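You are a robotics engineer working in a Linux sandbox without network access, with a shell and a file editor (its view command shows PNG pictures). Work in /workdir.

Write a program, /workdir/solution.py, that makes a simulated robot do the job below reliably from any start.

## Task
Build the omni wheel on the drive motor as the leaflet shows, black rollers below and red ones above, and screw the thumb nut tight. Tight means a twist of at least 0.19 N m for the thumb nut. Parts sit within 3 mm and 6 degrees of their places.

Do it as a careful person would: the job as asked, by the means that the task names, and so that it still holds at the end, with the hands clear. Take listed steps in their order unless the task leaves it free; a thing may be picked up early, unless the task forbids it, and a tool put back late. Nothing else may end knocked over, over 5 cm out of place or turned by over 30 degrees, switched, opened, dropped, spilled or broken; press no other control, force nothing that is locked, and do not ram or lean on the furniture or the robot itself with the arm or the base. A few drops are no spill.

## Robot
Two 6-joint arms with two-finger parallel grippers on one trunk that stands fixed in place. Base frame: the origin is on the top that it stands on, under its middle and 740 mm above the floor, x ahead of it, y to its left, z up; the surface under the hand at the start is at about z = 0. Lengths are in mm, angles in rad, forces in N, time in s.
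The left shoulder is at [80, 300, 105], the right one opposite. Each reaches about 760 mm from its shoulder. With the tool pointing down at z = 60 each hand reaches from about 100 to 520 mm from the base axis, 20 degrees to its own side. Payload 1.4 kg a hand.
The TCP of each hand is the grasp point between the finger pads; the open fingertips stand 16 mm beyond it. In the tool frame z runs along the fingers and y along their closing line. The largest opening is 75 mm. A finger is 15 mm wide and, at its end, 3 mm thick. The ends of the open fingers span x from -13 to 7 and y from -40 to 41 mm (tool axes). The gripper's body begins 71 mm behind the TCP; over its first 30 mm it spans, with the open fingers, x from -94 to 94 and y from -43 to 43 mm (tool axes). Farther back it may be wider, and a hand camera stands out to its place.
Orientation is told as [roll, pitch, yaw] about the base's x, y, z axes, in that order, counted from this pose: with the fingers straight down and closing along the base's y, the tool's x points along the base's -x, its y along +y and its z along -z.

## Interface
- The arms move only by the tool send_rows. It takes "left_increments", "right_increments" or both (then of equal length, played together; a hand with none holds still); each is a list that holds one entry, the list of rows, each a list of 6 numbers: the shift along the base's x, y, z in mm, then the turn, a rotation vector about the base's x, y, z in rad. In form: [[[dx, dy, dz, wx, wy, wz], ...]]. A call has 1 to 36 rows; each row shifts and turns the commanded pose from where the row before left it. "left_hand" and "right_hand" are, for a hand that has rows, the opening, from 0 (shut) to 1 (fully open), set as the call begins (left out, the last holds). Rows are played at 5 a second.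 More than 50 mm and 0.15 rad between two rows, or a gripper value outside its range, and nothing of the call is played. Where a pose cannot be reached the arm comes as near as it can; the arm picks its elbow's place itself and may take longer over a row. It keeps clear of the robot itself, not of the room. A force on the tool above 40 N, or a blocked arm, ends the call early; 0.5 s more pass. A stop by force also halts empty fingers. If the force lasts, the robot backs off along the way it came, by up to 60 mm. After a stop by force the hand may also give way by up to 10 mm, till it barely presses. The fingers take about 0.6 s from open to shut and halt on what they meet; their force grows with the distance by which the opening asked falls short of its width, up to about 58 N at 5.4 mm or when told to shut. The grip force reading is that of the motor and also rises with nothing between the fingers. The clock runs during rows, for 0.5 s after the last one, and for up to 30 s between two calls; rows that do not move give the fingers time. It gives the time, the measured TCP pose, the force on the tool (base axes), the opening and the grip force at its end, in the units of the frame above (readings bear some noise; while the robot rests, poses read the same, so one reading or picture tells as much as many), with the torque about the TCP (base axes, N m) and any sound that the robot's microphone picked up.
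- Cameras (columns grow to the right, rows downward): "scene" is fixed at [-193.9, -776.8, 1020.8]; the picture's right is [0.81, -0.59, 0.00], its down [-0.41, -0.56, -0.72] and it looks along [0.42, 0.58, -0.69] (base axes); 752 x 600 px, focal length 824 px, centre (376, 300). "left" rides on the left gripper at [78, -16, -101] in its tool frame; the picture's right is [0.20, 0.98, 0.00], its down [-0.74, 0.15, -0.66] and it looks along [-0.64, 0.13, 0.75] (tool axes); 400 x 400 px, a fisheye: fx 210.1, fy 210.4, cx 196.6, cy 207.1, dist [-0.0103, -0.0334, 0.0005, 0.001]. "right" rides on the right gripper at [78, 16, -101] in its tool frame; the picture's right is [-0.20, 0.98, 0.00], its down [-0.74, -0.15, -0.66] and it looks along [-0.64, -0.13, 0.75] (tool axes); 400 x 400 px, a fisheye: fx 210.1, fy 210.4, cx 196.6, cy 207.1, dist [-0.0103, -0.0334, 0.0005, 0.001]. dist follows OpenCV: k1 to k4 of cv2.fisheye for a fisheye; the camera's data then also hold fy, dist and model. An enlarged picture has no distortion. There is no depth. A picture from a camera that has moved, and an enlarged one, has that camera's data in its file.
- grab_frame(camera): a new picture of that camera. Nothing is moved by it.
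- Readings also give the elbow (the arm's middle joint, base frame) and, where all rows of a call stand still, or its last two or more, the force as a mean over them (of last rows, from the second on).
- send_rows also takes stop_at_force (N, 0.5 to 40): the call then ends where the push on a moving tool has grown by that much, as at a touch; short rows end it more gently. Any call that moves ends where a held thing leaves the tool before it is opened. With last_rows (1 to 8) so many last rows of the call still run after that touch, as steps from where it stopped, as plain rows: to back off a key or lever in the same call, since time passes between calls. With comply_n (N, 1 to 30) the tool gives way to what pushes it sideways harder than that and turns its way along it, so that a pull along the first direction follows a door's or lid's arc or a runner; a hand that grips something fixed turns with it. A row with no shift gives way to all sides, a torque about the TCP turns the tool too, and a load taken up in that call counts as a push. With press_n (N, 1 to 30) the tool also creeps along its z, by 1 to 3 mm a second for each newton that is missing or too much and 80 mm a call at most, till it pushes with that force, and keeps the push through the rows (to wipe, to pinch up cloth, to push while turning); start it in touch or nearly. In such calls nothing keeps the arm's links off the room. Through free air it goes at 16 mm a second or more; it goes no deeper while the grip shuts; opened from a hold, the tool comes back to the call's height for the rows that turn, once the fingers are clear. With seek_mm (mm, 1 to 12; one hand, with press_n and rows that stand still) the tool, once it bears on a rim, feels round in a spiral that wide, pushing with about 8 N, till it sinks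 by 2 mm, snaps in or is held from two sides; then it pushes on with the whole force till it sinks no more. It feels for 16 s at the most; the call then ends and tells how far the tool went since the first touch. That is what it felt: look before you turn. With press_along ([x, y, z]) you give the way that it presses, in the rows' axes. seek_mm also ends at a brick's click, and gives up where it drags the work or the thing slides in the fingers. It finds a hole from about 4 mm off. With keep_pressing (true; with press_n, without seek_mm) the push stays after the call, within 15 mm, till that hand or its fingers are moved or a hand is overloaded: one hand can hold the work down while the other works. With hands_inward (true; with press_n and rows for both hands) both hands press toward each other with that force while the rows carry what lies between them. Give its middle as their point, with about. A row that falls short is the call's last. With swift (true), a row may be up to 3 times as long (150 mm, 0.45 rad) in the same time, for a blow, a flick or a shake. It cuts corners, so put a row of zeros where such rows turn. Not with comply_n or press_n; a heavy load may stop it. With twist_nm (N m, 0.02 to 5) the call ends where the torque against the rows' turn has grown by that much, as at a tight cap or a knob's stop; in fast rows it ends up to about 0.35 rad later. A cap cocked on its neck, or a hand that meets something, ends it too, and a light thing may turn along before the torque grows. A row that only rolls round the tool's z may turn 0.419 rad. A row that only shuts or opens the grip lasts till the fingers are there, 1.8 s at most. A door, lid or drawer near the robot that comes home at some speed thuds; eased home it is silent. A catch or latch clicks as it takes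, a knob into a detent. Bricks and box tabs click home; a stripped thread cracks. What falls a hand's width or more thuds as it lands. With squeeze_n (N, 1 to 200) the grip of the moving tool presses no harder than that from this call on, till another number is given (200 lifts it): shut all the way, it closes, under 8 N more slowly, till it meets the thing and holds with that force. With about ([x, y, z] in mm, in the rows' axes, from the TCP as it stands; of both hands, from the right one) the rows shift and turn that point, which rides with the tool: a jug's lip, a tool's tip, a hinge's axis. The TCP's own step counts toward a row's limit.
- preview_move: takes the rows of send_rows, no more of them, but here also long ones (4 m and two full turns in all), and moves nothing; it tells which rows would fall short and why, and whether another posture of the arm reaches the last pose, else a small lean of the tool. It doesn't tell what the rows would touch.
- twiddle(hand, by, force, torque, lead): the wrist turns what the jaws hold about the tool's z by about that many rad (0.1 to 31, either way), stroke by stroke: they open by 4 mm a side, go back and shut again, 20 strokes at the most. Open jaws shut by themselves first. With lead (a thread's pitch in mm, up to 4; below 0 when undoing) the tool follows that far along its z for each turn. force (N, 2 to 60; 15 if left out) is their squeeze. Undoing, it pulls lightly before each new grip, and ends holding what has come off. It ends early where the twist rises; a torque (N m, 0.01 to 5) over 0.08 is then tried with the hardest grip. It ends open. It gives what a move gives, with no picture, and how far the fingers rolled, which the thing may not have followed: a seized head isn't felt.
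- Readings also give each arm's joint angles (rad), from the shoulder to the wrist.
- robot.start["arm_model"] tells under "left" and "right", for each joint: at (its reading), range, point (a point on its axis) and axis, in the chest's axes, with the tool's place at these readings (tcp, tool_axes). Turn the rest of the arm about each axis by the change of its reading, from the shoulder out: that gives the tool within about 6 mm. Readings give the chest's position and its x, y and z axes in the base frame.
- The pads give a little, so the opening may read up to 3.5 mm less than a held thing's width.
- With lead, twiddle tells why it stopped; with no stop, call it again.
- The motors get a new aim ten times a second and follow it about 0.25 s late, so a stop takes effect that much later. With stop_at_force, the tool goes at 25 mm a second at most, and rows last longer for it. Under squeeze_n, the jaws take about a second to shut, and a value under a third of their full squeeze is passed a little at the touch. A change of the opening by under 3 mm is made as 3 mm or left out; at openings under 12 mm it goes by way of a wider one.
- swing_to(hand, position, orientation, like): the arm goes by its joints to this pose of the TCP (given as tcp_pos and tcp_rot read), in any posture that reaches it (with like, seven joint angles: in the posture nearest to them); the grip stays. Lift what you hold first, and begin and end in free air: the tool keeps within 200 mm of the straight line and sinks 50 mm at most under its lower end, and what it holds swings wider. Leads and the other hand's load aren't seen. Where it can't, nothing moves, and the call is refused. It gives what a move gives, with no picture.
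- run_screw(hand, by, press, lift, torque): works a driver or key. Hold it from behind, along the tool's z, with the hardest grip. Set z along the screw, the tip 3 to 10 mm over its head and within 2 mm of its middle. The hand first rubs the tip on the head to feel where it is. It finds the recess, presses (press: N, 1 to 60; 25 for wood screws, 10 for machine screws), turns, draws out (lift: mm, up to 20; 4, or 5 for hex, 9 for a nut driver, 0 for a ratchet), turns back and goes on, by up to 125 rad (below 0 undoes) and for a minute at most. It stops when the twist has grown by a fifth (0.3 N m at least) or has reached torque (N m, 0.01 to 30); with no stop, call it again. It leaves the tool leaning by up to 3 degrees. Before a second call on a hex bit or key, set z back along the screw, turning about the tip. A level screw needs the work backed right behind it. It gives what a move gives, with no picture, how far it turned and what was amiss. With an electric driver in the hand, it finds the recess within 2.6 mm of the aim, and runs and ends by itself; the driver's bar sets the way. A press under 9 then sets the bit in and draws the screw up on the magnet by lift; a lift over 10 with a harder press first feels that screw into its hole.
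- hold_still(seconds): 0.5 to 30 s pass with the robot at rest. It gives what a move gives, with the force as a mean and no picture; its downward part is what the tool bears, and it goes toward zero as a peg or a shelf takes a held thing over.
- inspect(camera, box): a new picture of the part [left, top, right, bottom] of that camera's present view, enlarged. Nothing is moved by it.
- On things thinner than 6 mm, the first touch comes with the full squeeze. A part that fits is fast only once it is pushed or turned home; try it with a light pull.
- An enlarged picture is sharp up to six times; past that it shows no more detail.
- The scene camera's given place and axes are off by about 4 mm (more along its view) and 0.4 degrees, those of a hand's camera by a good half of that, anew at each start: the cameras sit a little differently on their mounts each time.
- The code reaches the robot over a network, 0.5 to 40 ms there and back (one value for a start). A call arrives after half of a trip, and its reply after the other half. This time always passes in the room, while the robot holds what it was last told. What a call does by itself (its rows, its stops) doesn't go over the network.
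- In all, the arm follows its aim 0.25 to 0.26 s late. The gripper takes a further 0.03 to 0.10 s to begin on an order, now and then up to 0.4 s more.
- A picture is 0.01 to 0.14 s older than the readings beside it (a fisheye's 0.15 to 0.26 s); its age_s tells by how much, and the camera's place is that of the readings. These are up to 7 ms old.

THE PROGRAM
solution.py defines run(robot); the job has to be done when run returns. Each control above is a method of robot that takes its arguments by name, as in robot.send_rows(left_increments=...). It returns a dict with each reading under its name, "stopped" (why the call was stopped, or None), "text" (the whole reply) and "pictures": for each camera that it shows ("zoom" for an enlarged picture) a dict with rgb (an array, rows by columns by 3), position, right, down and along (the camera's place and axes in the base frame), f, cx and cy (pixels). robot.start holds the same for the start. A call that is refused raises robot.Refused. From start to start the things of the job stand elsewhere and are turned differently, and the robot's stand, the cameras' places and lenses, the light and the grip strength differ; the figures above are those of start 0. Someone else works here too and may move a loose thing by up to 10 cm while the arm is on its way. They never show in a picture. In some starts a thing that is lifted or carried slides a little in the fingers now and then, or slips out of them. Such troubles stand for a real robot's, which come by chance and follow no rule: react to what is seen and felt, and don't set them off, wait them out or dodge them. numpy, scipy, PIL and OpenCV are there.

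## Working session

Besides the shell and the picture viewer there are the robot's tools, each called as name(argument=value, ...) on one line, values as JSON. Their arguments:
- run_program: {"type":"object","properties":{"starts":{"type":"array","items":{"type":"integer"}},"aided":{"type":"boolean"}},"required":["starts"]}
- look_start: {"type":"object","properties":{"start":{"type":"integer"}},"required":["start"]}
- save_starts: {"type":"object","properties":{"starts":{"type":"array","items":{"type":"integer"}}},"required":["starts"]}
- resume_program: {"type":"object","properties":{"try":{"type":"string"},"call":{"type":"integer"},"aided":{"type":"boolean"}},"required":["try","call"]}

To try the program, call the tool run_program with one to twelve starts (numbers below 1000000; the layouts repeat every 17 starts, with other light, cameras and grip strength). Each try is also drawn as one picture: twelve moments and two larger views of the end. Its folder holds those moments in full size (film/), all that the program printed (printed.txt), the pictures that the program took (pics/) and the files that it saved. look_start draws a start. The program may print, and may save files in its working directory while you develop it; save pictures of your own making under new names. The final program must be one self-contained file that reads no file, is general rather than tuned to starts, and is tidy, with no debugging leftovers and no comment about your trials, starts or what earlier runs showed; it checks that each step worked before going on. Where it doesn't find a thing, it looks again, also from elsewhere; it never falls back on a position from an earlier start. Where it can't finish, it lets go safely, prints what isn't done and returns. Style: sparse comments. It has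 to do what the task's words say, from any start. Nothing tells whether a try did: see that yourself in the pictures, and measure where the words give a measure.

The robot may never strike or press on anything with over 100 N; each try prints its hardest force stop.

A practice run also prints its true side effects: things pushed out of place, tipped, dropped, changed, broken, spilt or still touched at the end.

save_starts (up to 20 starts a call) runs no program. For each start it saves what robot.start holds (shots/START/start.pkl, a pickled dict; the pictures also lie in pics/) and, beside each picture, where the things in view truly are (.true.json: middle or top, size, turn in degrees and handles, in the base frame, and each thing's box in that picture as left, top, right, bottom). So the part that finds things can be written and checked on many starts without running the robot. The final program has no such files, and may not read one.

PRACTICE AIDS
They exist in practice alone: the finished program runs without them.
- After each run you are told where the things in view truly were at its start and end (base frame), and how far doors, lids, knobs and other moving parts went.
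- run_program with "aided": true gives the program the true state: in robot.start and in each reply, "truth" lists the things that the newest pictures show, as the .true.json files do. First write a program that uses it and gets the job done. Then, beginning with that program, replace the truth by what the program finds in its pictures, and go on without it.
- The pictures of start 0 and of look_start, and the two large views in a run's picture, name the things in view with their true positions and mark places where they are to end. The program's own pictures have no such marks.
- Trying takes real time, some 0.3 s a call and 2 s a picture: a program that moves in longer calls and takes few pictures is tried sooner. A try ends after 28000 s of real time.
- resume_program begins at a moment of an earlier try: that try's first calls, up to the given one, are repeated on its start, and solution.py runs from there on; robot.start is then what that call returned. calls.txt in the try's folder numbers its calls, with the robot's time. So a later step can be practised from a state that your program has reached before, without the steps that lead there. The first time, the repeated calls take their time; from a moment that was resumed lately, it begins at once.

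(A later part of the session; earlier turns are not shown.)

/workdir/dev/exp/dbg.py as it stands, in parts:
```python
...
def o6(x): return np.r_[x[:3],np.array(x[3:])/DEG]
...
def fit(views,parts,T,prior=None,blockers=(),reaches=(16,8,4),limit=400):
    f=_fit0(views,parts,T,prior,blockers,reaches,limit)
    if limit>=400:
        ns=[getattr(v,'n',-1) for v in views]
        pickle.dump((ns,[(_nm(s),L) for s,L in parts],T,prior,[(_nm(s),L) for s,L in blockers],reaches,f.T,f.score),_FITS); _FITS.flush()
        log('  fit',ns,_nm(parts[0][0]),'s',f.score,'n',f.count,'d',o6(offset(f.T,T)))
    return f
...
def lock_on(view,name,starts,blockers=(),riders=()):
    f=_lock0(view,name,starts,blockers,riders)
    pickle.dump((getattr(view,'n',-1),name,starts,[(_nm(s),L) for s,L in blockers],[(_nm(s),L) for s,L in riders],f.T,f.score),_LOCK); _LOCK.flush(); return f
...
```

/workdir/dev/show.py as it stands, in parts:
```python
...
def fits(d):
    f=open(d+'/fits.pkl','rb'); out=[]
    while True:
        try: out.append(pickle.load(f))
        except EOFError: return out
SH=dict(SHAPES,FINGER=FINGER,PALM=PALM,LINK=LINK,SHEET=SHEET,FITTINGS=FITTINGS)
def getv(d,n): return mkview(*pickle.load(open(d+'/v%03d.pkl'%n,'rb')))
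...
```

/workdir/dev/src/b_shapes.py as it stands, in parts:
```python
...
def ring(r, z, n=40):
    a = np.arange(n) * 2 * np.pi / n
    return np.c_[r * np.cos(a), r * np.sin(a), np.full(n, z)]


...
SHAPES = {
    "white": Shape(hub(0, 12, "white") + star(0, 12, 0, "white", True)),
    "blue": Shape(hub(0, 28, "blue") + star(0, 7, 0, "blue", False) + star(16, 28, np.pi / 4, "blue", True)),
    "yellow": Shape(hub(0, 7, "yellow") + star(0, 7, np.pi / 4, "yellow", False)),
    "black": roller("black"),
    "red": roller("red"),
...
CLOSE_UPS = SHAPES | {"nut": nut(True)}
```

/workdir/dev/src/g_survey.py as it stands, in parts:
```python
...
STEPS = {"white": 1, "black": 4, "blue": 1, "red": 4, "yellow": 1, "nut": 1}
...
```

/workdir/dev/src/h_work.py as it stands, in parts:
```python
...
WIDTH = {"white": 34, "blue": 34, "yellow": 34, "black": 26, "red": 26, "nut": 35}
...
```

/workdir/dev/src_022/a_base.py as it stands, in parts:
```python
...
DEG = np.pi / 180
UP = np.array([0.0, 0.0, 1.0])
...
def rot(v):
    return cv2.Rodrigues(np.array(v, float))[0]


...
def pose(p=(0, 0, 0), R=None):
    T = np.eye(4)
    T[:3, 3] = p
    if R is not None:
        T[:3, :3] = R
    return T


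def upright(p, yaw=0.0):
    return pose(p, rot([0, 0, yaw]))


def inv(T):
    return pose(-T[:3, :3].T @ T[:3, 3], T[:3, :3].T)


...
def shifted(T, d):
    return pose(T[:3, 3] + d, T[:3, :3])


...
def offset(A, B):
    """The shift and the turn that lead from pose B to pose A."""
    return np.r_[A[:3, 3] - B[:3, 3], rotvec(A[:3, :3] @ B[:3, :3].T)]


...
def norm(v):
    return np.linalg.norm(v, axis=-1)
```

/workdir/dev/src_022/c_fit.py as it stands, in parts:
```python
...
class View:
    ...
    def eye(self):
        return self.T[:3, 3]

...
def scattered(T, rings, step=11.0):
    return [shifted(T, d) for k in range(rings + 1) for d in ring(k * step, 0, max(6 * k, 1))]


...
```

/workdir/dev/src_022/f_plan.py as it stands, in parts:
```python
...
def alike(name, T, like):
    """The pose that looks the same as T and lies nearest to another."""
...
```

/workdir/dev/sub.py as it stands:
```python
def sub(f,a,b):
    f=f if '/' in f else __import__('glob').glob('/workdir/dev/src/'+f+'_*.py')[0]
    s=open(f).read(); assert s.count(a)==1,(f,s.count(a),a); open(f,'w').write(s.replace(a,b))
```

```bash
cd /workdir/dev; cat src/g_survey.py; cat hb.py; cat mock.py; cat p3.py; cat exp/dbg.py
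```

```text
# ---------------------------------------------------------------- finding the things

STEPS = {"white": 1, "black": 4, "blue": 1, "red": 4, "yellow": 1, "nut": 1}
LOOKOUTS = [(side, heading) for headings in ((35, -5), (80, 120, -40)) for side in (0, 1) for heading in headings]
SURE = 0.58
DOUBTFUL = {"motor": 0.45, "rack": 0.45, "white": 0.35, "blue": 0.3, "yellow": 0.3}

Find = collections.namedtuple("Find", "merit T seen view")


def outline(name, T):
    return apply(T, SHAPES[name].skin(15))


def hidden(view, p, parts):
    return any(shape.blocks(apply(inv(T), view.eye), apply(inv(T), [p]))[0] for shape, T in parts)


class Bench:
    """What lies where on the table, and what is on the motor's shaft (in the motor's frame)."""

    def __init__(self, robot):
        self.scene = Camera(robot, "scene")
        self.arms = [Arm(robot, side) for side in ("left", "right")]
        self.things = [Thing("mast", np.eye(4))]
        self.wheel = [Thing("motor", np.eye(4))]
        self.motor, self.motor_lost = None, True

    def named(self, name):
        return [t for t in self.things if t.name == name]

    def fitted(self, name):
        return [t for t in self.wheel if t.name == name]

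    def due(self):
        return next((name for name, count in STEPS.items() if len(self.fitted(name)) < count), None)

    def lying(self, name):
        """How many of a kind should still lie on the table."""
        return STEPS.get(name, 1) - len(self.fitted(name)) - sum(bool(a.load) and a.load.name == name for a in self.arms)

    def wheel_parts(self, M, without=None):
        return [(t.shape, M @ t.T) for t in self.wheel if t is not without]

    def parts(self):
        return [t.part for t in self.things] + (self.wheel_parts(self.motor) if self.motor is not None else [])

    def group(self, thing):
        """The rack with its rollers if the thing is one of them, or else the thing alone."""
        for stand in self.named("rack"):
            places = apply(stand.T, np.c_[RACK_SEATS, np.full(8, 22)])
            racked = [t for t in self.things if t.name in ROLLERS and norm(places - t.place).min() < 6]
            if thing in racked:
                return [stand, *racked]
        return [thing]

    def room(self, watched):
        """The room at some of the things, or at the wheel."""
        wheel, columns = self.wheel_parts(self.motor), [arm.column() for arm in self.arms]
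        others = [t.part for t in self.things if t not in watched] + columns
        return Room(wheel, others) if watched is self.wheel else Room([t.part for t in watched], others + wheel)

    def travel(self, q, gap=None):
        arm, other = sorted(self.arms, key=lambda a: a is not self.arm)
        if np.abs(q - arm.q).max() > 0.03 or gap is not None:
            arm.reset_aim()
            arm.follow(route(arm, q, self.parts() + other.body()), 22 if arm.load else 32, gap)

    def park(self):
        self.travel(self.arm.aloft(-25, 320))

    def use(self, arm):
        if arm is not self.arm:
            self.park()
            self.arm = arm

    def begin(self):
        """Draws both hands up and in, and finds the leaflet, the one tall thing that is in their way."""
        for arm in self.arms:
            if not arm.calibrate():
                arm.calibrate()
            arm.glide(shifted(arm.T, 80 * UP), 30, 75)
            arm.follow([arm.aloft(35, 260)])
        found = [find_leaflet(camera.whole()) for camera in (self.scene, *(arm.camera for arm in self.arms))]
        for heading in (0, 60):
            for arm in self.arms if max(f.merit for f in found) < 0.65 else []:
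                arm.follow([arm.aloft(35, 320), arm.aloft(heading, 320)])
                found += [find_leaflet(arm.camera.whole()), find_leaflet(self.scene.whole())]
        log('leaflet', [(round(f.merit, 2), f.T[:2, 3].round(), round(yaw_of(f.T) / DEG)) for f in found])
        best = max(found, key=lambda f: f.merit + 0.1 * (f is found[0]))
        if best.merit < 0.5:
            raise Setback("the leaflet is not to be seen")
        self.things.append(Thing("leaflet", best.T))

    def search(self, camera, view, name, count, taken=()):
        """The best finds of a kind in a view, each checked in an enlarged picture."""
        riders = self.wheel_parts(np.eye(4))[1:] if name == "motor" else []
        leaflet = [t.part for t in self.named("leaflet")]
        screens = leaflet + [t.part for t in self.named("mast")]
        screens += self.wheel_parts(self.motor) if self.motor is not None and name != "motor" else []
        screens += [p for arm in self.arms for p in (arm.with_load() if arm.camera is camera else arm.body())]
        roughs = [T for T in hunt(view, name, count=count + 12)
                  if all(norm(T[:2, 3] - p[:2]) > r for p, r in taken) and not hidden(view, T[:3, 3], leaflet)]
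        roughs.sort(key=lambda T: hidden(view, T[:3, 3] + 10 * UP, screens) and name != "motor")
        finds = []
        for rough in roughs[:count + 2]:
            zoom = camera.zoom(np.r_[outline(name, rough), apply(rough, ring(65, 110, 8 * bool(riders)))], 22)
            starts = [shifted(S, k * (S[:3, 3] - view.eye)) for k in ((0,) if view.fixed else (0, -0.07, 0.07))
                      for L in lookalikes(name, rough, riders) for S in scattered(L, name in ("motor", "rack"), 14)]
            found = lock_on(zoom, name, starts, screens, riders)
            T = alike(name, found.T, rough) if name in ROLLERS else found.T
            place = [*T[:2, 3], (T if name in PLATES else rough)[2, 3]]
            place = place if view.fixed else grounded(view, T[:3, 3], rough[2, 3])
            T = pose(place, T[:3, :3]) if name in PLATES else upright(place, yaw_of(T))
            merit = found.score * min(found.count / (100 if name in (*ROLLERS, "nut") else 280), 1)
            log('search', camera.name, name, 'rough', rough[:2, 3], 'merit', merit, found.count, 'at', found.T[:3, 3], '->', T[:3, 3], yaw_of(T) / DEG, tilt_of(found.T) / DEG)
            if merit > DOUBTFUL.get(name, SURE) and all(norm(T[:2, 3] - f.T[:2, 3]) > 25 or f.merit < merit for f in finds):
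                finds = [f for f in finds if norm(T[:2, 3] - f.T[:2, 3]) > 25] + [Find(merit, T, found.T, zoom)]
            if sum(f.merit > SURE for f in finds) == count:
                break
        return sorted(finds, key=lambda f: -f.merit)[:count]

    def look_over(self, camera, doubts):
        """Notes the things that a camera shows better than they have been seen so far."""
        def note(name, finds):
            doubt = self.lying(name) - len(finds) + SURE - min([f.merit for f in finds], default=0)
            if doubt < doubts[name]:
                doubts[name] = doubt
                self.things = [t for t in self.things if t.name != name] + [Thing(name, f.T) for f in finds]

        view, rollers, taken = camera.whole(), {name: [] for name in ROLLERS}, []
        for rack_ in self.search(camera, view, "rack", 1) if max(doubts[n] for n in ROLLERS) > 0 else []:
            stand = next((t.T @ turned(2, np.pi * round(yaw_of(inv(t.T) @ rack_.T) / np.pi))
                          for t in self.named("rack")), rack_.T)
            for x, y in RACK_SEATS:
                X = rack_.seen @ pose([x, y, 22])
                merit, name = max((fit([rack_.view], [(SHAPES[n], np.eye(4))], X, (X, spread(2, 3)), (), (6, 3)).merit, n)
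                                  for n in ROLLERS)
                log('seat', x, y, name, merit)
                if merit > 0.45:
                    rollers[name].append(Find(SURE + merit, stand @ pose([x, y, 22]), X, view))
                    taken.append((X[:3, 3], 22))
            if taken and not self.named("rack"):
                self.things.append(Thing("rack", stand))
        if doubts["motor"] > 0:
            for found in self.search(camera, view, "motor", 1, [(t.place, 110) for t in self.named("rack")]):
                if SURE - found.merit < doubts["motor"]:
                    doubts["motor"], self.motor = SURE - found.merit, found.T
        for name in STEPS:
            if doubts[name] > 0:
                finds = rollers.get(name, [])
                if len(finds) < self.lying(name):
                    finds += self.search(camera, view, name, self.lying(name) - len(finds), taken * (name in ROLLERS))
                note(name, finds)

    def survey(self):
        """Finds the parts anew, and the motor if it is lost, by the scene camera and then from the lookouts."""
        for self.arm in sorted(self.arms, key=lambda a: a is not self.arm):
            self.park()
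        self.things = self.named("mast") + self.named("leaflet")
        doubts = {name: 9.0 * bool(self.lying(name)) for name in STEPS} | {"motor": 9.0 * self.motor_lost}
        self.look_over(self.scene, doubts)
        for k, (side, heading) in enumerate(LOOKOUTS):
            log('doubts', {n: round(float(d), 2) for n, d in doubts.items()})
            wanted = ["motor", *STEPS] if k < 4 else [self.due() or "nut"]
            if doubts["motor"] < 1 and max(doubts[name] for name in wanted) <= 0:
                break
            self.use(self.arms[side])
            try:
                self.travel(self.arm.aloft(heading, 260), None if self.arm.load else 75)
            except Setback:
                continue
            self.look_over(self.arm.camera, doubts)
        if self.motor is None:
            raise Setback("the motor is not to be seen")
        self.motor_lost = False
# benchmark: recovery of a held part after a slide
from show import *
import glob,sys
rng=np.random.default_rng(2)
cases=[]
for d in sorted(sum((glob.glob('/workdir/runs/%s_start*'%r) for r in ('022','023')),[])):
    if d.endswith('112'): continue
    by=collections.defaultdict(list)
    for f in fits(d):
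        if len(f[1])==1 and tuple(f[5])==(10,5,3): by[f[1][0][0]].append(f)
    for n,v in by.items():
        med=np.median([f[7] for f in v]); v=[f for f in v if f[7]>=med-.02]
        for k in rng.choice(len(v),2 if n in ROLLERS else 1): cases.append((d,v[k]))
def slid(X,tool,step=4):
    pads=shifted(tool,12*tool[:3,2])
    S=[shifted(X,tool[:3,:3]@d[[0,2,1]]) for k in (1,2) for d in ring(step*k,0,6*k)]
    return S+[pads@turned(1,a*DEG)@inv(pads)@X for a in (-40,-25,-12,12,25,40)]
def A(views,parts,X,bl,tool,name): return fit(views,parts,X,(X,spread(2,3)),bl,(10,5,3))
def mkB(reach,limit,kn,step=4,which=slice(0,1),top=1):
    def B(views,parts,X,bl,tool,name):
        best=A(views,parts,X,bl,tool,name)
        if best.score<0.7:
            R=sorted((fit(views[which],parts,S,(S,kn),bl[:2],reach,limit) for S in slid(X,tool,step)),key=lambda f:-f.merit)[:top]
            for r in R:
                g=fit(views,parts,r.T,(r.T,kn),bl,(10,5,3))
                if g.score>best.score+.03: best=g
        return best
    return B
def mkF(r0,extra):
    def F_(views,parts,X,bl,tool,name):
        best=fit(views,parts,X,(X,spread(2,3)),bl,r0)
        if best.score<0.7:
            r=lock_on(views[0],name,[X]+slid(X,tool)+(scattered(X,2,5) if extra else []),bl)
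            g=fit(views,parts,r.T,(r.T,spread(2,3)),bl,r0)
            if g.merit>best.merit+.03: best=g
        return best
    return F_
M={'B':mkB((24,10,4),100,spread(4,6)),'F':mkF((10,5,3),0),'G':mkF((16,8,4),0),'H':mkF((16,8,4),1)}
res={k:collections.defaultdict(list) for k in M}; tm=collections.Counter()
part=int(sys.argv[1])
for i,(d,(ns,parts,T0,prior,bl,reaches,T,sc)) in enumerate(cases):
    name=parts[0][0]; x=rng.uniform(2,11)*ring(1,0,36)[rng.integers(36)][[0,2,1]]; a=rng.normal(0,10)*DEG
    if i%2!=part: continue
    views=[getv(d,n) for n in ns]; B=[(SH[s],L) for s,L in bl]; tool=bl[2][1]; P=[(CLOSE_UPS[name],I4)]
    T=fit(views,P,T,(T,spread(2,3)),B,(10,5,3)).T
    pads=shifted(tool,12*tool[:3,2]); X=shifted(pads@turned(1,a)@inv(pads)@T,tool[:3,:3]@x)
    for k,m in M.items():
        t=time.process_time(); f=m(views,P,X,B,tool,name); tm[k]+=time.process_time()-t
        e=offset(alike(name,f.T,T),T); ok=norm(e[:3])<1.2 and norm(e[3:])<2.5*DEG
        res[k][name].append((ok,f.score))
for k in M: print(k,'%.2fs'%(2*tm[k]/len(cases)),{n:'%d/%d bad>.45:%d'%(sum(o for o,_ in v),len(v),sum((not o) and s>.45 for o,s in v)) for n,v in res[k].items()})
# control-flow check with a perfect robot and perfect sight:  python3 mock.py START [skip]
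import sys,glob,os
exec(open('lib.py').read().replace("os.path.dirname(os.path.abspath(__file__))","'/workdir/dev'"))
exec(open('src/z_main.py').read())
s=int(sys.argv[1]); W=[None]; NZ=[136.]; CALLS=collections.Counter()
class R:
    class Refused(Exception): pass
    def __init__(r):
        r.start=startof(s); r.now=dict(r.start); r.aim={}
    def show(r,side,T):
        r.now[side+'_tcp_pos']=T[:3,3].tolist(); r.now[side+'_tcp_rot']=Rotation.from_matrix(T[:3,:3]@DOWN).as_euler('xyz').tolist()
        r.now['stopped']=None; r.now['text']=''; return dict(r.now)
    def send_rows(r,**k):
        CALLS['rows']+=1
        side='left' if 'left_increments' in k else 'right'; arm=W[0].arms[side=='right']
        T=r.aim.get(side,arm.reading(r.start)); rows=k[side+'_increments'][0]; assert 1<=len(rows)<=36
        CALLS['t']+=.2*len(rows)+.5
        for x in rows:
            assert norm(x[:3])<=50 and norm(x[3:])<=.15; T=nudged(T,np.array(x))
        r.aim[side]=T
        if side+'_hand' in k:
            g=75*k[side+'_hand']; r.now[side+'_finger_gap']=g or WIDTH[W[0].due() or 'nut']
        r.now[side+'_ft_torque']=[0,0,.5 if NZ[0]<128 and r.now[side+'_finger_gap']<40 else .1]
        return r.show(side,arm.chain.forward(arm.chain.solve(T)+SAG))
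    def swing_to(r,hand,position,orientation,like):
        CALLS['swing']+=1; r.aim[hand]=W[0].arms[hand=='right'].T; return r.show(hand,r.aim[hand])
def whole(self): CALLS['pic']+=1; return self.lens
Camera.whole=whole; Camera.zoom=lambda self,P,m=0: whole(self)
def fit(views,parts,T,prior=None,*a):
    if prior is not None and prior[1] is ON_SHAFT:
        NZ[0]=max(NZ[0]-.5,127.5); T=shifted(T,(NZ[0]-T[2,3])*UP)
    return Fit(T,.9,300)
def lock_on(view,name,starts,*a): return Fit(starts[0],.9,300)
hunt=lambda *a,**k: []
def begin(self):
    W[0]=self; L=layout(s)
    for a in self.arms: a.follow([a.aloft(-25,320)])
    for n,T in L:
        if n=='motor': self.motor=T
        elif n in SHAPES: self.things.append(Thing(n,T))
    if not self.named('rack'): self.things.append(Thing('rack',rackof(L)))
    if not self.named('leaflet'): self.things.append(Thing('leaflet',pose([2000,0,0])))
    if len(sys.argv)>2:
        while self.due()!=sys.argv[2]:
            n=self.due(); self.wheel.append(Thing(n,self.free_seats(n)[0])); self.things.remove(self.named(n)[0])
Bench.begin=begin; Bench.survey=lambda self: None
if os.environ.get('V'):
    def log(*a): print(*a)
run(R()); print(s,dict(CALLS))
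# offline planning check on all layouts (true poses)
from lib import *
import sys
class R: 
    Refused=KeyError
for s in map(int,sys.argv[1:]):
    r=R(); r.start=startof(s); w=Work(r); L=layout(s); t0=time.time()
    for n,T in L:
        if n=='motor': w.motor=T
        elif n in SHAPES: w.things.append(Thing(n,T))
    if not w.named('rack'): w.things.append(Thing('rack',rackof(L)))
    for a in w.arms: a.q=a.aloft(-25,320); a.T=a.chain.forward(a.q)
    out=[]
    def go(q):
        other=[a for a in w.arms if a is not w.arm][0]
        try: route(w.arm,q,w.parts()+other.body())
        except Setback: out.append('NOROUTE')
        w.arm.q=q; w.arm.T=w.arm.chain.forward(q)
    while w.due():
        n=w.due(); p=max((w.choose(n,S) for S in w.free_seats(n)),key=lambda p:p.cost)
        if not p.arm: out.append(n+' NONE'); w.wheel.append(Thing(n,w.free_seats(n)[0])); continue
        if p.arm is not w.arm: go(w.arm.aloft(-25,320)); w.arm=p.arm
        a=w.arm; a.gap=OPENING[n][0]; G=p.thing.T@p.turn@p.tool; go(a.eased(shifted(G,55*UP)))
        w.things.remove(p.thing); a.load=Thing(n,inv(p.tool)); a.gap=WIDTH[n]; a.q=a.eased(shifted(G,40*UP))
        turn=w.hold_at_seat(a,n,p.seat,p.tool,w.room(w.wheel))[1]; S=p.seat@turn if n in ROLLERS else pose(140*UP)@turn
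        go(a.raised(a.chain.solve(w.motor@S@p.tool),181-S[2,3]+7*(n in ROLLERS))); a.load=None; w.wheel.append(Thing(n,p.seat))
        out.append('%s%s%.0f/%.0f'%(n[:2],a.side[0].upper(),np.arcsin(p.tool[2,0]*-1 if 0 else -p.tool[2,0])/DEG,p.cost))
    print(s,*out,'%.0fs'%(time.time()-t0),flush=True)

import pickle, time
np.set_printoptions(precision=1,suppress=True,linewidth=170)
_LOG=open('log.txt','w'); _N=[0]; _V=[]
def log(*a):
    print(*[('%.2f'%x if isinstance(x,(float,np.floating)) else x) for x in a],file=_LOG,flush=True)
def o6(x): return np.r_[x[:3],np.array(x[3:])/DEG]
_view0=Camera.view
def _view(self,data):
    v=_view0(self,data); v.n=_N[0]; _N[0]+=1
    pickle.dump((v.rgb,v.T,v.f,v.c,v.tint,v.k,v.fixed),open('v%03d.pkl'%v.n,'wb')); return v
Camera.view=_view
_fit0=fit
def _nm(s): return next((n for n,x in [*SHAPES.items(),*CLOSE_UPS.items()] if x is s),'FINGER' if s is FINGER else 'PALM' if s is PALM else 'LINK' if s is LINK else 'SHEET' if s is SHEET else 'FITTINGS')
def fit(views,parts,T,prior=None,blockers=(),reaches=(16,8,4),limit=400):
    f=_fit0(views,parts,T,prior,blockers,reaches,limit)
    if limit>=400:
        ns=[getattr(v,'n',-1) for v in views]
        pickle.dump((ns,[(_nm(s),L) for s,L in parts],T,prior,[(_nm(s),L) for s,L in blockers],reaches,f.T,f.score),_FITS); _FITS.flush()
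        log('  fit',ns,_nm(parts[0][0]),'s',f.score,'n',f.count,'d',o6(offset(f.T,T)))
    return f
_FITS=open('fits.pkl','wb')
NAMES={'drive':'motor','white':'white','blue':'blue','yellow':'yellow','black':'black','red':'red','thumb':'nut','round':'block','wheel':'leaflet','roller':'rack'}
def tpose(t):
    n=NAMES[t['name'].split()[0]]; c=np.array(t['centre'],float)
    if n not in('black','red'): c[2]-=t['size'][2]/2
    if n in('motor','rack','leaflet','block'): c[2]=0
    return n,upright(c,t['yaw']*DEG)
def tell(robot,side,*names):
    r=robot.grab_frame(camera=side)
    log('TRUTH',*[(t['name'].split()[0],t['centre'],t['yaw'],t['tilt']) for t in r['truth'] if NAMES[t['name'].split()[0]] in names])
_sb=Setback.__init__
def _sbi(self,*a): log('SETBACK',*a); _sb(self,*a)
Setback.__init__=_sbi
_lock0=lock_on
def lock_on(view,name,starts,blockers=(),riders=()):
    f=_lock0(view,name,starts,blockers,riders)
    pickle.dump((getattr(view,'n',-1),name,starts,[(_nm(s),L) for s,L in blockers],[(_nm(s),L) for s,L in riders],f.T,f.score),_LOCK); _LOCK.flush(); return f
_LOCK=open('locks.pkl','wb')
_survey0=Bench.survey
def _survey(self):
    t=time.process_time(); _survey0(self)
    log('SURVEY','%.0fs'%(time.process_time()-t),'motor',self.motor[:2,3],yaw_of(self.motor)/DEG,*[(x.name,x.place.round(),round(yaw_of(x.T)/DEG)) for x in self.things[1:]])
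    pickle.dump((self.motor,[(x.name,x.T) for x in self.things]),open('survey%d.pkl'%_N[0],'wb'))
Bench.survey=_survey
_play0=Arm.play; _P=[0]
def _play(self,*a,**k):
    _P[0]+=1
    if _P[0]+_N[0]>1150: raise RuntimeError('budget')
    _play0(self,*a,**k)
Arm.play=_play
_add0=Work.add
def _add(self,name):
    log('ADD',name,'call',_P[0]+_N[0],'t',self.arm.reply['time'],'cpu',time.process_time()); _add0(self,name)
Work.add=_add
```

```bash
cd /workdir/runs; grep -n "SETBACK\|^ADD\|^PLAN\|^SURVEY\|^held" 023_start112/log.txt | cut -c1-200; echo; grep -n "SETBACK\|^ADD\|^PLAN\|^held" 023_start105/log.txt | cut -c1-220
```

```text
72:SURVEY 6s motor [478.7  51.7] 102.50 ('leaflet', array([ 450., -384.,    0.]), -179) ('rack', array([ 206., -109.,    0.]), 14) ('white', array([ 413., -179.,   -1.]), 41) ('black', array([ 180., -
73:ADD white call 26 t 36.40 cpu 12.74
74:PLAN white 2.37 left pitch 35.00 [-6.2  0.  23. ] [ 0.  0. 80.]
108:SETBACK the hand does not get to the white
167:SURVEY 5s motor [478.7  51.7] 102.50 ('leaflet', array([ 450., -384.,    0.]), -179) ('rack', array([ 206., -109.,    0.]), 14) ('white', array([ 413., -179.,   -1.]), 41) ('black', array([ 180., 
168:ADD white call 59 t 80.80 cpu 22.87
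169:PLAN white 3.94 left pitch 35.00 [-6.2  0.  23. ] [ 0.  0. 80.]
198:held [-0.3  0.3  1.7 -1.4  1.3  0.5] 31.60
236:ADD black call 98 t 127.50 cpu 29.84
237:PLAN black 3.77 left pitch 40.00 [-3.   0.   6.4] [ -0.8 -46.   88.5]
259:held [-0.2 -0.6 -0.1  0.1  0.1 -0.2] 25.80
299:ADD black call 136 t 176.30 cpu 36.69
300:PLAN black 1.86 right pitch 25.00 [-6.   0.   8.2] [-46.    0.6  88.5]
320:held [-0.2  0.6 -0.5  0.2 -0.3  0.2] 25.60
578:SETBACK the black roller does not go in
634:SURVEY 5s motor [477.5  47.7] 104.40 ('leaflet', array([ 450., -384.,    0.]), -179) ('rack', array([ 205., -108.,    0.]), 14) ('black', array([ 180., -192.,   22.]), 14) ('black', array([231., -
635:ADD black call 279 t 332.30 cpu 91.26
679:ADD black call 305 t 361.70 cpu 94.32
680:PLAN black 1.15 right pitch 25.00 [-6.   0.   8.2] [-46.    0.   88.5]
699:held [0.6 0.2 0.1 0.5 0.2 0. ] 25.80
966:SETBACK the black roller does not go in
1025:SURVEY 5s motor [479.5  46.6] 105.66 ('leaflet', array([ 450., -384.,    0.]), -179) ('rack', array([ 206., -108.,    0.]), 14) ('black', array([ 180., -192.,   22.]), 14) ('red', array([ 168., -
1026:ADD black call 453 t 516.40 cpu 151.15
1302:SETBACK the black roller does not go in
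1342:SURVEY 3s motor [481.4  46.8] 105.61 ('leaflet', array([ 450., -384.,    0.]), -179) ('rack', array([ 205., -108.,    0.]), 14) ('black', array([ 180., -192.,   22.]), 14) ('blue', array([695., 1
1343:ADD black call 579 t 520.00 cpu 210.59
1631:SETBACK the black roller does not go in
1671:SURVEY 3s motor [481.   48.4] 105.46 ('leaflet', array([ 450., -384.,    0.]), -179) ('rack', array([ 205., -108.,    0.]), 14) ('black', array([ 180., -192.,   22.]), 14) ('blue', array([695., 1
1672:ADD black call 705 t 520.00 cpu 279.47
1973:SETBACK the black roller does not go in
2013:SURVEY 3s motor [481.5  49.5] 105.01 ('leaflet', array([ 450., -384.,    0.]), -179) ('rack', array([ 205., -108.,    0.]), 14) ('black', array([ 180., -192.,   22.]), 14) ('blue', array([695., 1
2014:ADD black call 832 t 520.00 cpu 353.94
2316:SETBACK the black roller does not go in
2356:SURVEY 3s motor [481.2  49. ] 104.72 ('leaflet', array([ 450., -384.,    0.]), -179) ('rack', array([ 206., -108.,    0.]), 14) ('black', array([ 180., -192.,   22.]), 14) ('blue', array([695., 1
2357:ADD black call 980 t 520.00 cpu 409.09
2644:SETBACK the black roller does not go in
2684:SURVEY 3s motor [480.9  48.3] 105.19 ('leaflet', array([ 450., -384.,    0.]), -179) ('rack', array([ 205., -108.,    0.]), 14) ('black', array([ 180., -192.,   22.]), 14) ('blue', array([695., 1
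2685:ADD black call 1119 t 520.00 cpu 462.78

68:ADD white call 23 t 32.00 cpu 12.72
69:PLAN white 0.57 left pitch 25.00 [-5.2  0.  22.5] [ 0.  0. 80.]
88:held [-0.9 -0.7 -0.4  1.   0.1  0.2] 32.40
122:ADD black call 59 t 74.30 cpu 17.73
123:PLAN black 1.06 right pitch 10.00 [-3.7  0.   9.5] [46.  -0.5 88.5]
146:held [-0.  -0.2  0.  -0.3 -1.5  0.3] 25.90
176:ADD black call 92 t 125.40 cpu 24.80
177:PLAN black 0.06 right pitch 10.00 [-3.7  0.   9.5] [ 0.5 46.  88.5]
196:held [-0.1 -0.1 -0.9 -0.3 -0.1  0.2] 25.90
246:ADD black call 134 t 174.30 cpu 30.43
247:PLAN black 0.09 right pitch 10.00 [-3.7  0.   9.5] [-46.    0.6  88.5]
266:held [ 0.5  1.3  1.6 -0.8 -0.1  0.5] 25.90
306:ADD black call 170 t 214.40 cpu 35.60
307:PLAN black 2.39 right pitch 10.00 [-3.7  0.   9.5] [ -0.4 -46.   88.5]
336:SETBACK the hand does not get to the black
379:ADD black call 194 t 82.50 cpu 40.26
380:PLAN black 2.18 right pitch 5.00 [-2.9  0.   9.8] [ -0.4 -46.   88.5]
410:SETBACK the hand does not get to the black
451:ADD black call 218 t 82.50 cpu 44.30
452:PLAN black 2.05 right pitch 15.00 [-4.5  0.   9.1] [ -0.4 -46.   88.5]
482:SETBACK the hand does not get to the black
484:SETBACK stopped in row 2 (right hand): the arm was blocked (arm near the robot's body); the commanded pose is now the measured one
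527:ADD black call 244 t 82.50 cpu 48.46
528:PLAN black 2.57 right pitch 15.00 [-4.5  0.   9.1] [ -0.4 -46.   88.5]
558:SETBACK the hand does not get to the black
601:ADD black call 268 t 82.50 cpu 52.99
602:PLAN black 2.05 right pitch 15.00 [-4.5  0.   9.1] [ -0.4 -46.   88.5]
632:SETBACK the hand does not get to the black
634:SETBACK stopped in row 2 (right hand): the arm was blocked (arm near the robot's body); the commanded pose is now the measured one
677:ADD black call 294 t 82.50 cpu 57.33
678:PLAN black 3.49 right pitch 30.00 [-6.7  0.   7.7] [ -0.4 -46.   88.5]
711:held [-0.2 -0.2 -3.8  1.4 -0.1  0. ] 25.90
756:ADD blue call 339 t 421.90 cpu 62.52
757:PLAN blue 1.92 left pitch 30.00 [-4.1 -4.1 39.4] [ 0.  0. 92.]
777:held [ 0.1 -0.1  0.1  0.5 -0.3 -0.4] 33.10
831:ADD red call 385 t 481.80 cpu 68.75
832:PLAN red 1.11 right pitch 15.00 [-4.5  0.   9.1] [ 34.1  30.9 116.5]
855:held [-0.9 -0.3 -0.3  0.2 -0.3  0. ] 25.90
895:ADD red call 418 t 534.70 cpu 82.53
896:PLAN red 0.05 right pitch 10.00 [-3.7  0.   9.5] [-34.1 -30.8 116.5]
912:held [-0.5 -0.1 -1.  -0.5  0.  -0.2] 25.90
952:ADD red call 452 t 571.20 cpu 87.98
953:PLAN red 0.61 right pitch 10.00 [-3.7  0.   9.5] [ 30.9 -34.1 116.5]
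969:held [ 0.5 -0.1 -0.7 -0.2  0.1 -0.1] 25.90
1014:ADD red call 483 t 618.10 cpu 101.69
1015:PLAN red 0.77 right pitch 25.00 [-6.   0.   8.2] [-31.   34.  116.5]
1031:held [ 0.3  1.  -1.5  0.1 -0.   0.2] 25.90
1077:ADD yellow call 517 t 664.30 cpu 113.44
1078:PLAN yellow 0.88 right pitch 30.00 [-4.1 -4.1 18.4] [  0.   0. 120.]
1094:held [-1.8 -0.2 -0.2  0.3 -0.6 -0.2] 32.90
1129:ADD nut call 548 t 701.50 cpu 118.97
1130:PLAN nut 0.25 right pitch 20.00 [-4.4  0.  23.7] [  0.   0. 127.]
1152:held [-1.1  0.5 -0.8 -0.2  0.   0.2] 35.00
```

```bash
cd /workdir/dev; cat src/b_shapes.py | sed -n 95,202p; cat show.py; cat lib.py | head -60
```

```text
def rounded_box(hx, hy, z0, z1, r):
    a = np.linspace(0, np.pi / 2, 5)
    cap = np.array([[np.cos(u) * np.cos(v), np.sin(u) * np.cos(v), np.sin(v)] for u in a for v in a])
    corner = r * np.unique(cap.round(9), axis=0) + [hx - r, hy - r, (z1 - z0) / 2 - r]
    return np.concatenate([corner * s for s in box(-1, 1, -1, 1, -1, 1)]) + [0, 0, (z0 + z1) / 2]


HOLE, HUB, SEAT_RADIUS = 8.3, 17.0, 46.0
QUARTERS = np.arange(4) * np.pi / 2


def hub(z0, z1, colour):
    a = np.linspace(-np.pi / 4, np.pi / 4, 11)
    outline = [(HOLE, -HOLE), (HOLE, HOLE)] + list(zip(HUB * np.cos(a), HUB * np.sin(a)))
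    return [Solid(prism(outline, z0, z1, q), colour) for q in QUARTERS]


def star(z0, z1, yaw, colour, notched):
    """Four arms with wedge-shaped heads; at yaw 0 they lie on the diagonals."""
    rim = [(52.4, 21), (52.4, 26.5), (48.5, 33.9), (41, 41), (21, 21)]
    spoke = [(13, -6.5), (13, 6.5), (38, 6.5), (38, -6.5)]
    pieces = []
    for q in QUARTERS + yaw:
        pieces.append(prism(spoke, z0, z1, q + np.pi / 4))
        for flip in (1, -1):
            half = [prism(rim, z0, z1 - 6 if notched else z1)]
            if notched:
                half += [prism([(51.6, 27.7), (48.5, 33.9), (41, 41), (27.7, 27.7)], z1 - 6, z1),
                         np.r_[prism([(21, 21), (41.3, 21), (41.3, 27.7), (27.7, 27.7)], z1 - 6, z1),
                               box(42, 43, 21, 27.7, z1 - 6, z1 - 1.8)],
                         np.r_[box(50.6, 52.4, 21, 26.5, z1 - 6, z1), box(49, 50, 21, 26.5, z1 - 6, z1 - 1.8)]]
            pieces += [apply(upright([0, 0, 0], q), h if flip > 0 else h[:, [1, 0, 2]]) for h in half]
    return [Solid(p, colour) for p in pieces]


def roller(colour):
    x = np.linspace(-20, 20, 11)
    barrel = lathe(zip(np.sqrt(60 ** 2 - x ** 2) - SEAT_RADIUS, x), 32)
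    pin = lathe([(2.1, -26.5), (2.5, -26.1), (2.5, 26.1), (2.1, 26.5)], 16)
    return Shape([Solid(barrel[:, [2, 0, 1]], colour), Solid(pin[:, [2, 0, 1]], "steel")])


COLLAR_TOP, SQUARE_TOP, SHAFT_TOP = 80.0, 126.5, 143.0


def motor():
    square = np.r_[box(-8, 8, -8, 8, 79, 123.8), box(-5.9, 5.9, -5.9, 5.9, SQUARE_TOP, SQUARE_TOP)]
    return Shape([Solid(rounded_box(64.8, 59.8, 0, 12.4, 2), "grey"),
                  Solid(rounded_box(29, 29, 9, 56, 2.8), "black"),
                  Solid(rounded_box(30.2, 30.2, 49.3, 66, 5), "steel"),
                  Solid(lathe([(16.8, 63), (16.8, 79.3)]), "steel"),
                  Solid(square, "steel"),
                  Solid(lathe([(4.7, SQUARE_TOP), (4.7, 140), (4, SHAFT_TOP)], 24), "steel")])


def nut(detailed=False):
    rim = [(18.05, 4), (18.05, 15.4), (17.45, 16)] if detailed else [(17.8, 4), (17.8, 16)]
    wedge = np.concatenate([ring(r, z)[:6] for r, z in rim] + [ring(5.6, z, 8)[:2] for z in (4, 16)])
    pieces = [apply(upright([0, 0, 0], k * np.pi / 4), wedge) for k in range(8)]
    return Shape([Solid(p, "brass") for p in pieces + [lathe([(10.9, 0), (10.9, 4.5)])] * detailed])


def rack():
    posts = [box(x + e - 2.5, x + e + 2.5, y - 7, y + 7, 4, 26) for x, y in RACK_SEATS for e in (-24, 24)]
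    return Shape([Solid(box(-85, 85, -98, 98, 0, 4), "grey")] + [Solid(p, "grey", False) for p in posts])


def finger():
    """The finger on the +y side with the hand shut, in the tool's frame."""
    cuts = [np.r_[box(x0, x1, y0, y0 + 0.8, z, z), box(x0 + 0.9, x1 - 1.1, y1, y1, z, z)] for z, x0, x1, y0, y1 in (
        (16, -5.4, 5, 0, 2.9), (14.8, -6.4, 6, 0, 3.2), (0.6, -19.2, 6.7, 0, 5.1), (-20, -36, 8.1, 1.1, 8.9),
        (-32, -50, 9.5, 1.3, 14), (-48, -88, 11, 1.5, 21), (-58, -94, 12, 1.5, 22))]
    return Shape([Solid(np.r_[a, b], "black", a[0, 2] > 0) for a, b in zip(cuts, cuts[1:])])


def palm():
    return Shape([Solid(p, None, False) for p in (box(-94, 6, -43, 43, -90, -68), box(-94, -30, -25, 25, -68, -58),
                                                  lathe([(32, -90), (32, -200)], 12) - [44, 0, 0])])


def fittings():
    """The hand camera on its bracket, and the box opposite."""
    bracket = np.r_[box(70, 85, -24, 24, -125, -110), box(-20, -5, -8, 8, -175, -160)]
    return Shape([Solid(p, None, False) for p in (box(61, 95, -33, 33, -125, -85), bracket,
                                                  box(-112, -70, -20, 20, -135, -90))])


RACK_SEATS = list(itertools.product((-45, 45), (-75, -25, 25, 75)))
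MAST = np.array([[0.0, 0, 60], [-165, 0, 540]])
FINGER, PALM, FITTINGS = finger(), palm(), fittings()
LINK = Shape([Solid(lathe([(50, 0), (50, 264)], 12), None, False)])
SHEET = Shape([Solid([(x, y + e, z) for x in (-210, 210) for y, z in ((-71, -134), (71, 134)) for e in (0, 2)], "grey")])
SHAPES = {
    "white": Shape(hub(0, 12, "white") + star(0, 12, 0, "white", True)),
    "blue": Shape(hub(0, 28, "blue") + star(0, 7, 0, "blue", False) + star(16, 28, np.pi / 4, "blue", True)),
    "yellow": Shape(hub(0, 7, "yellow") + star(0, 7, np.pi / 4, "yellow", False)),
    "black": roller("black"),
    "red": roller("red"),
    "nut": nut(),
    "motor": motor(),
    "rack": rack(),
    "leaflet": Shape([Solid([(x, y, z) for x in (-210, 210) for y, z in ((-97, 0), (45, 268), (97, 0))], None, False)]),
    "mast": Shape([Solid(lathe([(52, 0), (52, 65)], 12), None, False),
                   Solid(np.concatenate([ring(24, 0, 8) + end for end in MAST]), None, False)]),
}
CLOSE_UPS = SHAPES | {"nut": nut(True)}

from lib import *
import sys,glob
def rundir(a): return sorted(glob.glob(f'{_d}/../runs/*_start{a}' if a.isdigit() else f'{_d}/../runs/{a}'))[-1]
import lib; _d=os.path.dirname(os.path.abspath(lib.__file__))
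def fits(d):
    f=open(d+'/fits.pkl','rb'); out=[]
    while True:
        try: out.append(pickle.load(f))
        except EOFError: return out
SH=dict(SHAPES,FINGER=FINGER,PALM=PALM,LINK=LINK,SHEET=SHEET,FITTINGS=FITTINGS)
def getv(d,n): return mkview(*pickle.load(open(d+'/v%03d.pkl'%n,'rb')))
if __name__=='__main__':
    d=rundir(sys.argv[1]); F=fits(d); ims=[]
    for a in sys.argv[2:]:
        raw=a.endswith('r'); n=int(a.rstrip('r')); v=gam(getv(d,n),.8); im=v.rgb.copy(); last={}
        for ns,parts,T0,prior,bl,reaches,T,sc in F:
            if n in ns and not raw: last[(parts[0][0],tuple((T[:3,3]/25).round()))]=(parts,T,bl)
        for k,(parts,T,bl) in enumerate(last.values()):
            overlay(v,[(SH[s],T@L) for s,L in parts],[(SH[s],L) for s,L in bl],im=im,col=[(255,0,255),(255,120,0),(0,160,0)][k%3])
        cv2.putText(im,str(n),(4,16),0,.55,(255,0,0),2); ims.append(cv2.resize(im,(int(400*im.shape[1]/im.shape[0]),400))[:,:500])
    mont(ims,min(4,len(ims)))
import glob, pickle, json, os, time
_d=os.path.dirname(os.path.abspath(__file__))
for _f in sorted(glob.glob(_d+'/src/[a-y]_*.py')):
    exec(compile(open(_f).read(),_f,'exec'))
from mont import mont
from geo import loadpic
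np.set_printoptions(precision=2,suppress=True,linewidth=160)
def overlay(view,items,blockers=(),up=1,col=(255,0,255),im=None):
    if im is None: im=cv2.resize(view.rgb,None,fx=up,fy=up,interpolation=cv2.INTER_CUBIC)
    p,t,o,ol,c=visible_edges(view,items,blockers,1500)
    for uv,l in zip(view.project(p),ol):
        q=(uv+.5)*up-.5
        cv2.circle(im,(int(q[0]*16),int(q[1]*16)),10,col if l else (0,255,255),-1,cv2.LINE_AA,4)
    return im
I4=np.eye(4)
def log(*a): pass
def o6(x): return np.r_[x[:3],np.array(x[3:])/DEG]
exec(open(_d+'/exp/common.py').read())
def rectv(view,o,ex,ey,hx,hy,ppm,gam=0.6,grid=10):
    a=(np.arange(int(2*hx*ppm))+.5)/ppm-hx; b=(np.arange(int(2*hy*ppm))+.5)/ppm-hy
    P=np.array(o,float)+a[None,:,None]*np.array(ex,float)+b[:,None,None]*np.array(ey,float)
    im=cv2.remap(view.rgb,view.project(P).astype(np.float32),None,cv2.INTER_CUBIC)
    im=(255*(im/255.)**gam).astype(np.uint8)
    if grid:
        for u in np.arange(-200,201,grid):
            for w in np.arange(-200,201,grid):
                cv2.circle(im,(int((u+hx)*ppm),int((w+hy)*ppm)),2 if (u==0 or w==0) else 1,(255,0,0) if (u==0 or w==0) else (255,255,0),-1)
    return im
NAMES={'drive':'motor','white':'white','blue':'blue','yellow':'yellow','black':'black','red':'red','thumb':'nut','round':'block','wheel':'leaflet','roller':'rack'}
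def tpose(t):
    n=NAMES[t['name'].split()[0]]; c=np.array(t['centre'],float)
    if n not in('black','red'): c[2]-=t['size'][2]/2
    if n in('motor','rack','leaflet','block'): c[2]=0
    return n,upright(c,t['yaw']*DEG)
def layout(s):
    T={}
    for c in ('scene','left','right'):
        for t in json.load(open(f'{_d}/../shots/{s}/pics/000_{c}.true.json'))['things']: T[(t['name'],tuple(t['centre']))]=t
    return [tpose(t) for t in T.values()]
def startof(s): return pickle.load(open(f'{_d}/../shots/{s}/start.pkl','rb'))
def mkview(rgb,T,f,c,tint,k=None,fixed=False):
    v=View.__new__(View); v.fixed=fixed; v.rgb=rgb; v.T=T; v.f=f; v.c=c; v.tint=tint; v.k=k; v.size=np.array(rgb.shape[1::-1]); v.smooth=cv2.GaussianBlur(rgb.astype(np.float32),(0,0),.7); return v
def gam(v,g=.6):
    import copy; w=copy.copy(v); w.rgb=(255*(v.rgb/255.)**g).astype(np.uint8); return w
def rackof(L):
    rs=[T for n,T in L if n in('red','black')]
    return upright(np.mean([T[:3,3] for T in rs],0)*[1,1,0],yaw_of(rs[0])) if len(rs)==8 else None
def sv(s):
    d=glob.glob(f'{_d}/../runs/016_start{s}')[0]; out,tr=pickle.load(open(d+'/survey.pkl','rb'))
    return {k:mkview(*pickle.load(open(d+'/v%03d.pkl'%n,'rb'))) for k,n in out.items()},[tpose(t) for t in tr]
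SV=[17,19,20,21,23,24,27,28,30,31,32,33]
```

```bash
cd /workdir/dev; cp -r src src_023; cat > /tmp/e1.py <<'EOF'
from sub import sub
sub('c','''def find_near(view''','''def pinpoint(views, shape, name, T, known, blockers, others):
    """Fits a part near a pose; where that suits the pictures poorly, the other poses are tried too."""
    found = fit(views, [(shape, np.eye(4))], T, (T, known), blockers)
    if found.score > 0.7:
        return found
    rough = lock_on(views[0], name, [T, *others], blockers).T
    other = fit(views, [(shape, np.eye(4))], rough, (rough, known), blockers)
    return other if other.merit > found.merit + 0.03 else found


def slipped(X, tool):
    """Poses that a held part may have slid or swung to between the pads."""
    pads = shifted(tool, 12 * tool[:3, 2])
    slid = [shifted(X, tool[:3, :3] @ d[[0, 2, 1]]) for k in (1, 2) for d in ring(4 * k, 0, 6 * k)]
    swung = [shifted(pads @ pose(R=rot([0, a * DEG, 0])) @ inv(pads) @ X, -drop * UP)
             for a in (-40, -25, -12, 12, 25, 40) for drop in (0, 5)]
    return slid + swung


def find_near(view''')
EOF
python3 /tmp/e1.py
cat > rg.py <<'EOF'
# regression: does the multi-start move fits that were in use?
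from show import *
import glob,sys
part=int(sys.argv[1]); rng=np.random.default_rng(part)
dirs=sorted(sum((glob.glob('/workdir/runs/%s_start*'%r) for r in ('022','023')),[]))[part::2]
cnt=collections.Counter(); tm=collections.Counter()
for d in dirs:
    for ns,parts,T0,prior,bl,reaches,T,sc in fits(d):
        name=parts[0][0]
        if len(parts)!=1 or name not in STEPS or prior is None or len(bl)<3 or bl[0][0]!='FINGER' or bl[2][0]!='PALM': continue
        if tuple(reaches) not in ((16,8,4),(10,5,3)) or not np.allclose(prior[0],T0): continue
        tool=bl[2][1]; gap=norm(bl[0][1][:3,3]-bl[1][1][:3,3]); held=gap<WIDTH[name]+3
        kind='sight' if tuple(reaches)==(10,5,3) else ('see' if len(ns)==1 else 'locate')+'H'*int(held)
        cnt[kind,name,'all']+=1
        if sc>0.7: continue
        cnt[kind,name,'low']+=1
        if rng.random()>(0.35 if not d.endswith('112') else 0.08): continue
        views=[getv(d,n) for n in ns]; B=[(SH[s],L) for s,L in bl]
        if any(v.k is not None for v in views): continue
        if kind=='locate':
            z={'white':80,'black':88,'blue':92,'red':116,'yellow':120,'nut':127}[name]
            others=[T0@upright(h*UP,a*DEG) for h in range(0,140-z,6) for a in (0,22,45,-22)]; views=views[::-1]
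        else: others=slipped(T0,tool) if held else scattered(T0,2,5)
        shape=(CLOSE_UPS if held else SHAPES)[name]
        t=time.process_time(); f=pinpoint(views,shape,name,T0,prior[1],B,others); tm[kind]+=time.process_time()-t
        cnt[kind,name,'tried']+=1; cnt[kind]+=1
        e=offset(alike(name,f.T,T),T)
        if norm(e[:3])>0.8 or norm(e[3:])>2*DEG:
            cnt[kind,name,'moved']+=1
            print(os.path.basename(d),kind,name,ns,'%.2f->%.2f'%(sc,f.score),o6(e).round(1),flush=True)
for k in ('see','seeH','sight','locate'):
    print(k,'%.2fs'%(tm[k]/max(cnt[k],1)),{n:[cnt[k,n,x] for x in ('all','low','tried','moved')] for n in STEPS})
EOF
export OMP_NUM_THREADS=1 OPENBLAS_NUM_THREADS=1; (timeout 550 python3 rg.py 0 > /tmp/rg0.txt 2>&1 &  timeout 550 python3 rg.py 1 > /tmp/rg1.txt 2>&1; wait); cat /tmp/rg0.txt /tmp/rg1.txt
```

```text
Traceback (most recent call last):
  File "/workdir/dev/rg.py", line 25, in <module>
    t=time.process_time(); f=pinpoint(views,shape,name,T0,prior[1],B,others); tm[kind]+=time.process_time()-t
                             ^^^^^^^^
NameError: name 'pinpoint' is not defined
Traceback (most recent call last):
  File "/workdir/dev/rg.py", line 25, in <module>
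    t=time.process_time(); f=pinpoint(views,shape,name,T0,prior[1],B,others); tm[kind]+=time.process_time()-t
                             ^^^^^^^^
NameError: name 'pinpoint' is not definedTraceback (most recent call last):
  File "/tmp/e1.py", line 1, in <module>
    from sub import sub
ModuleNotFoundError: No module named 'sub'
```

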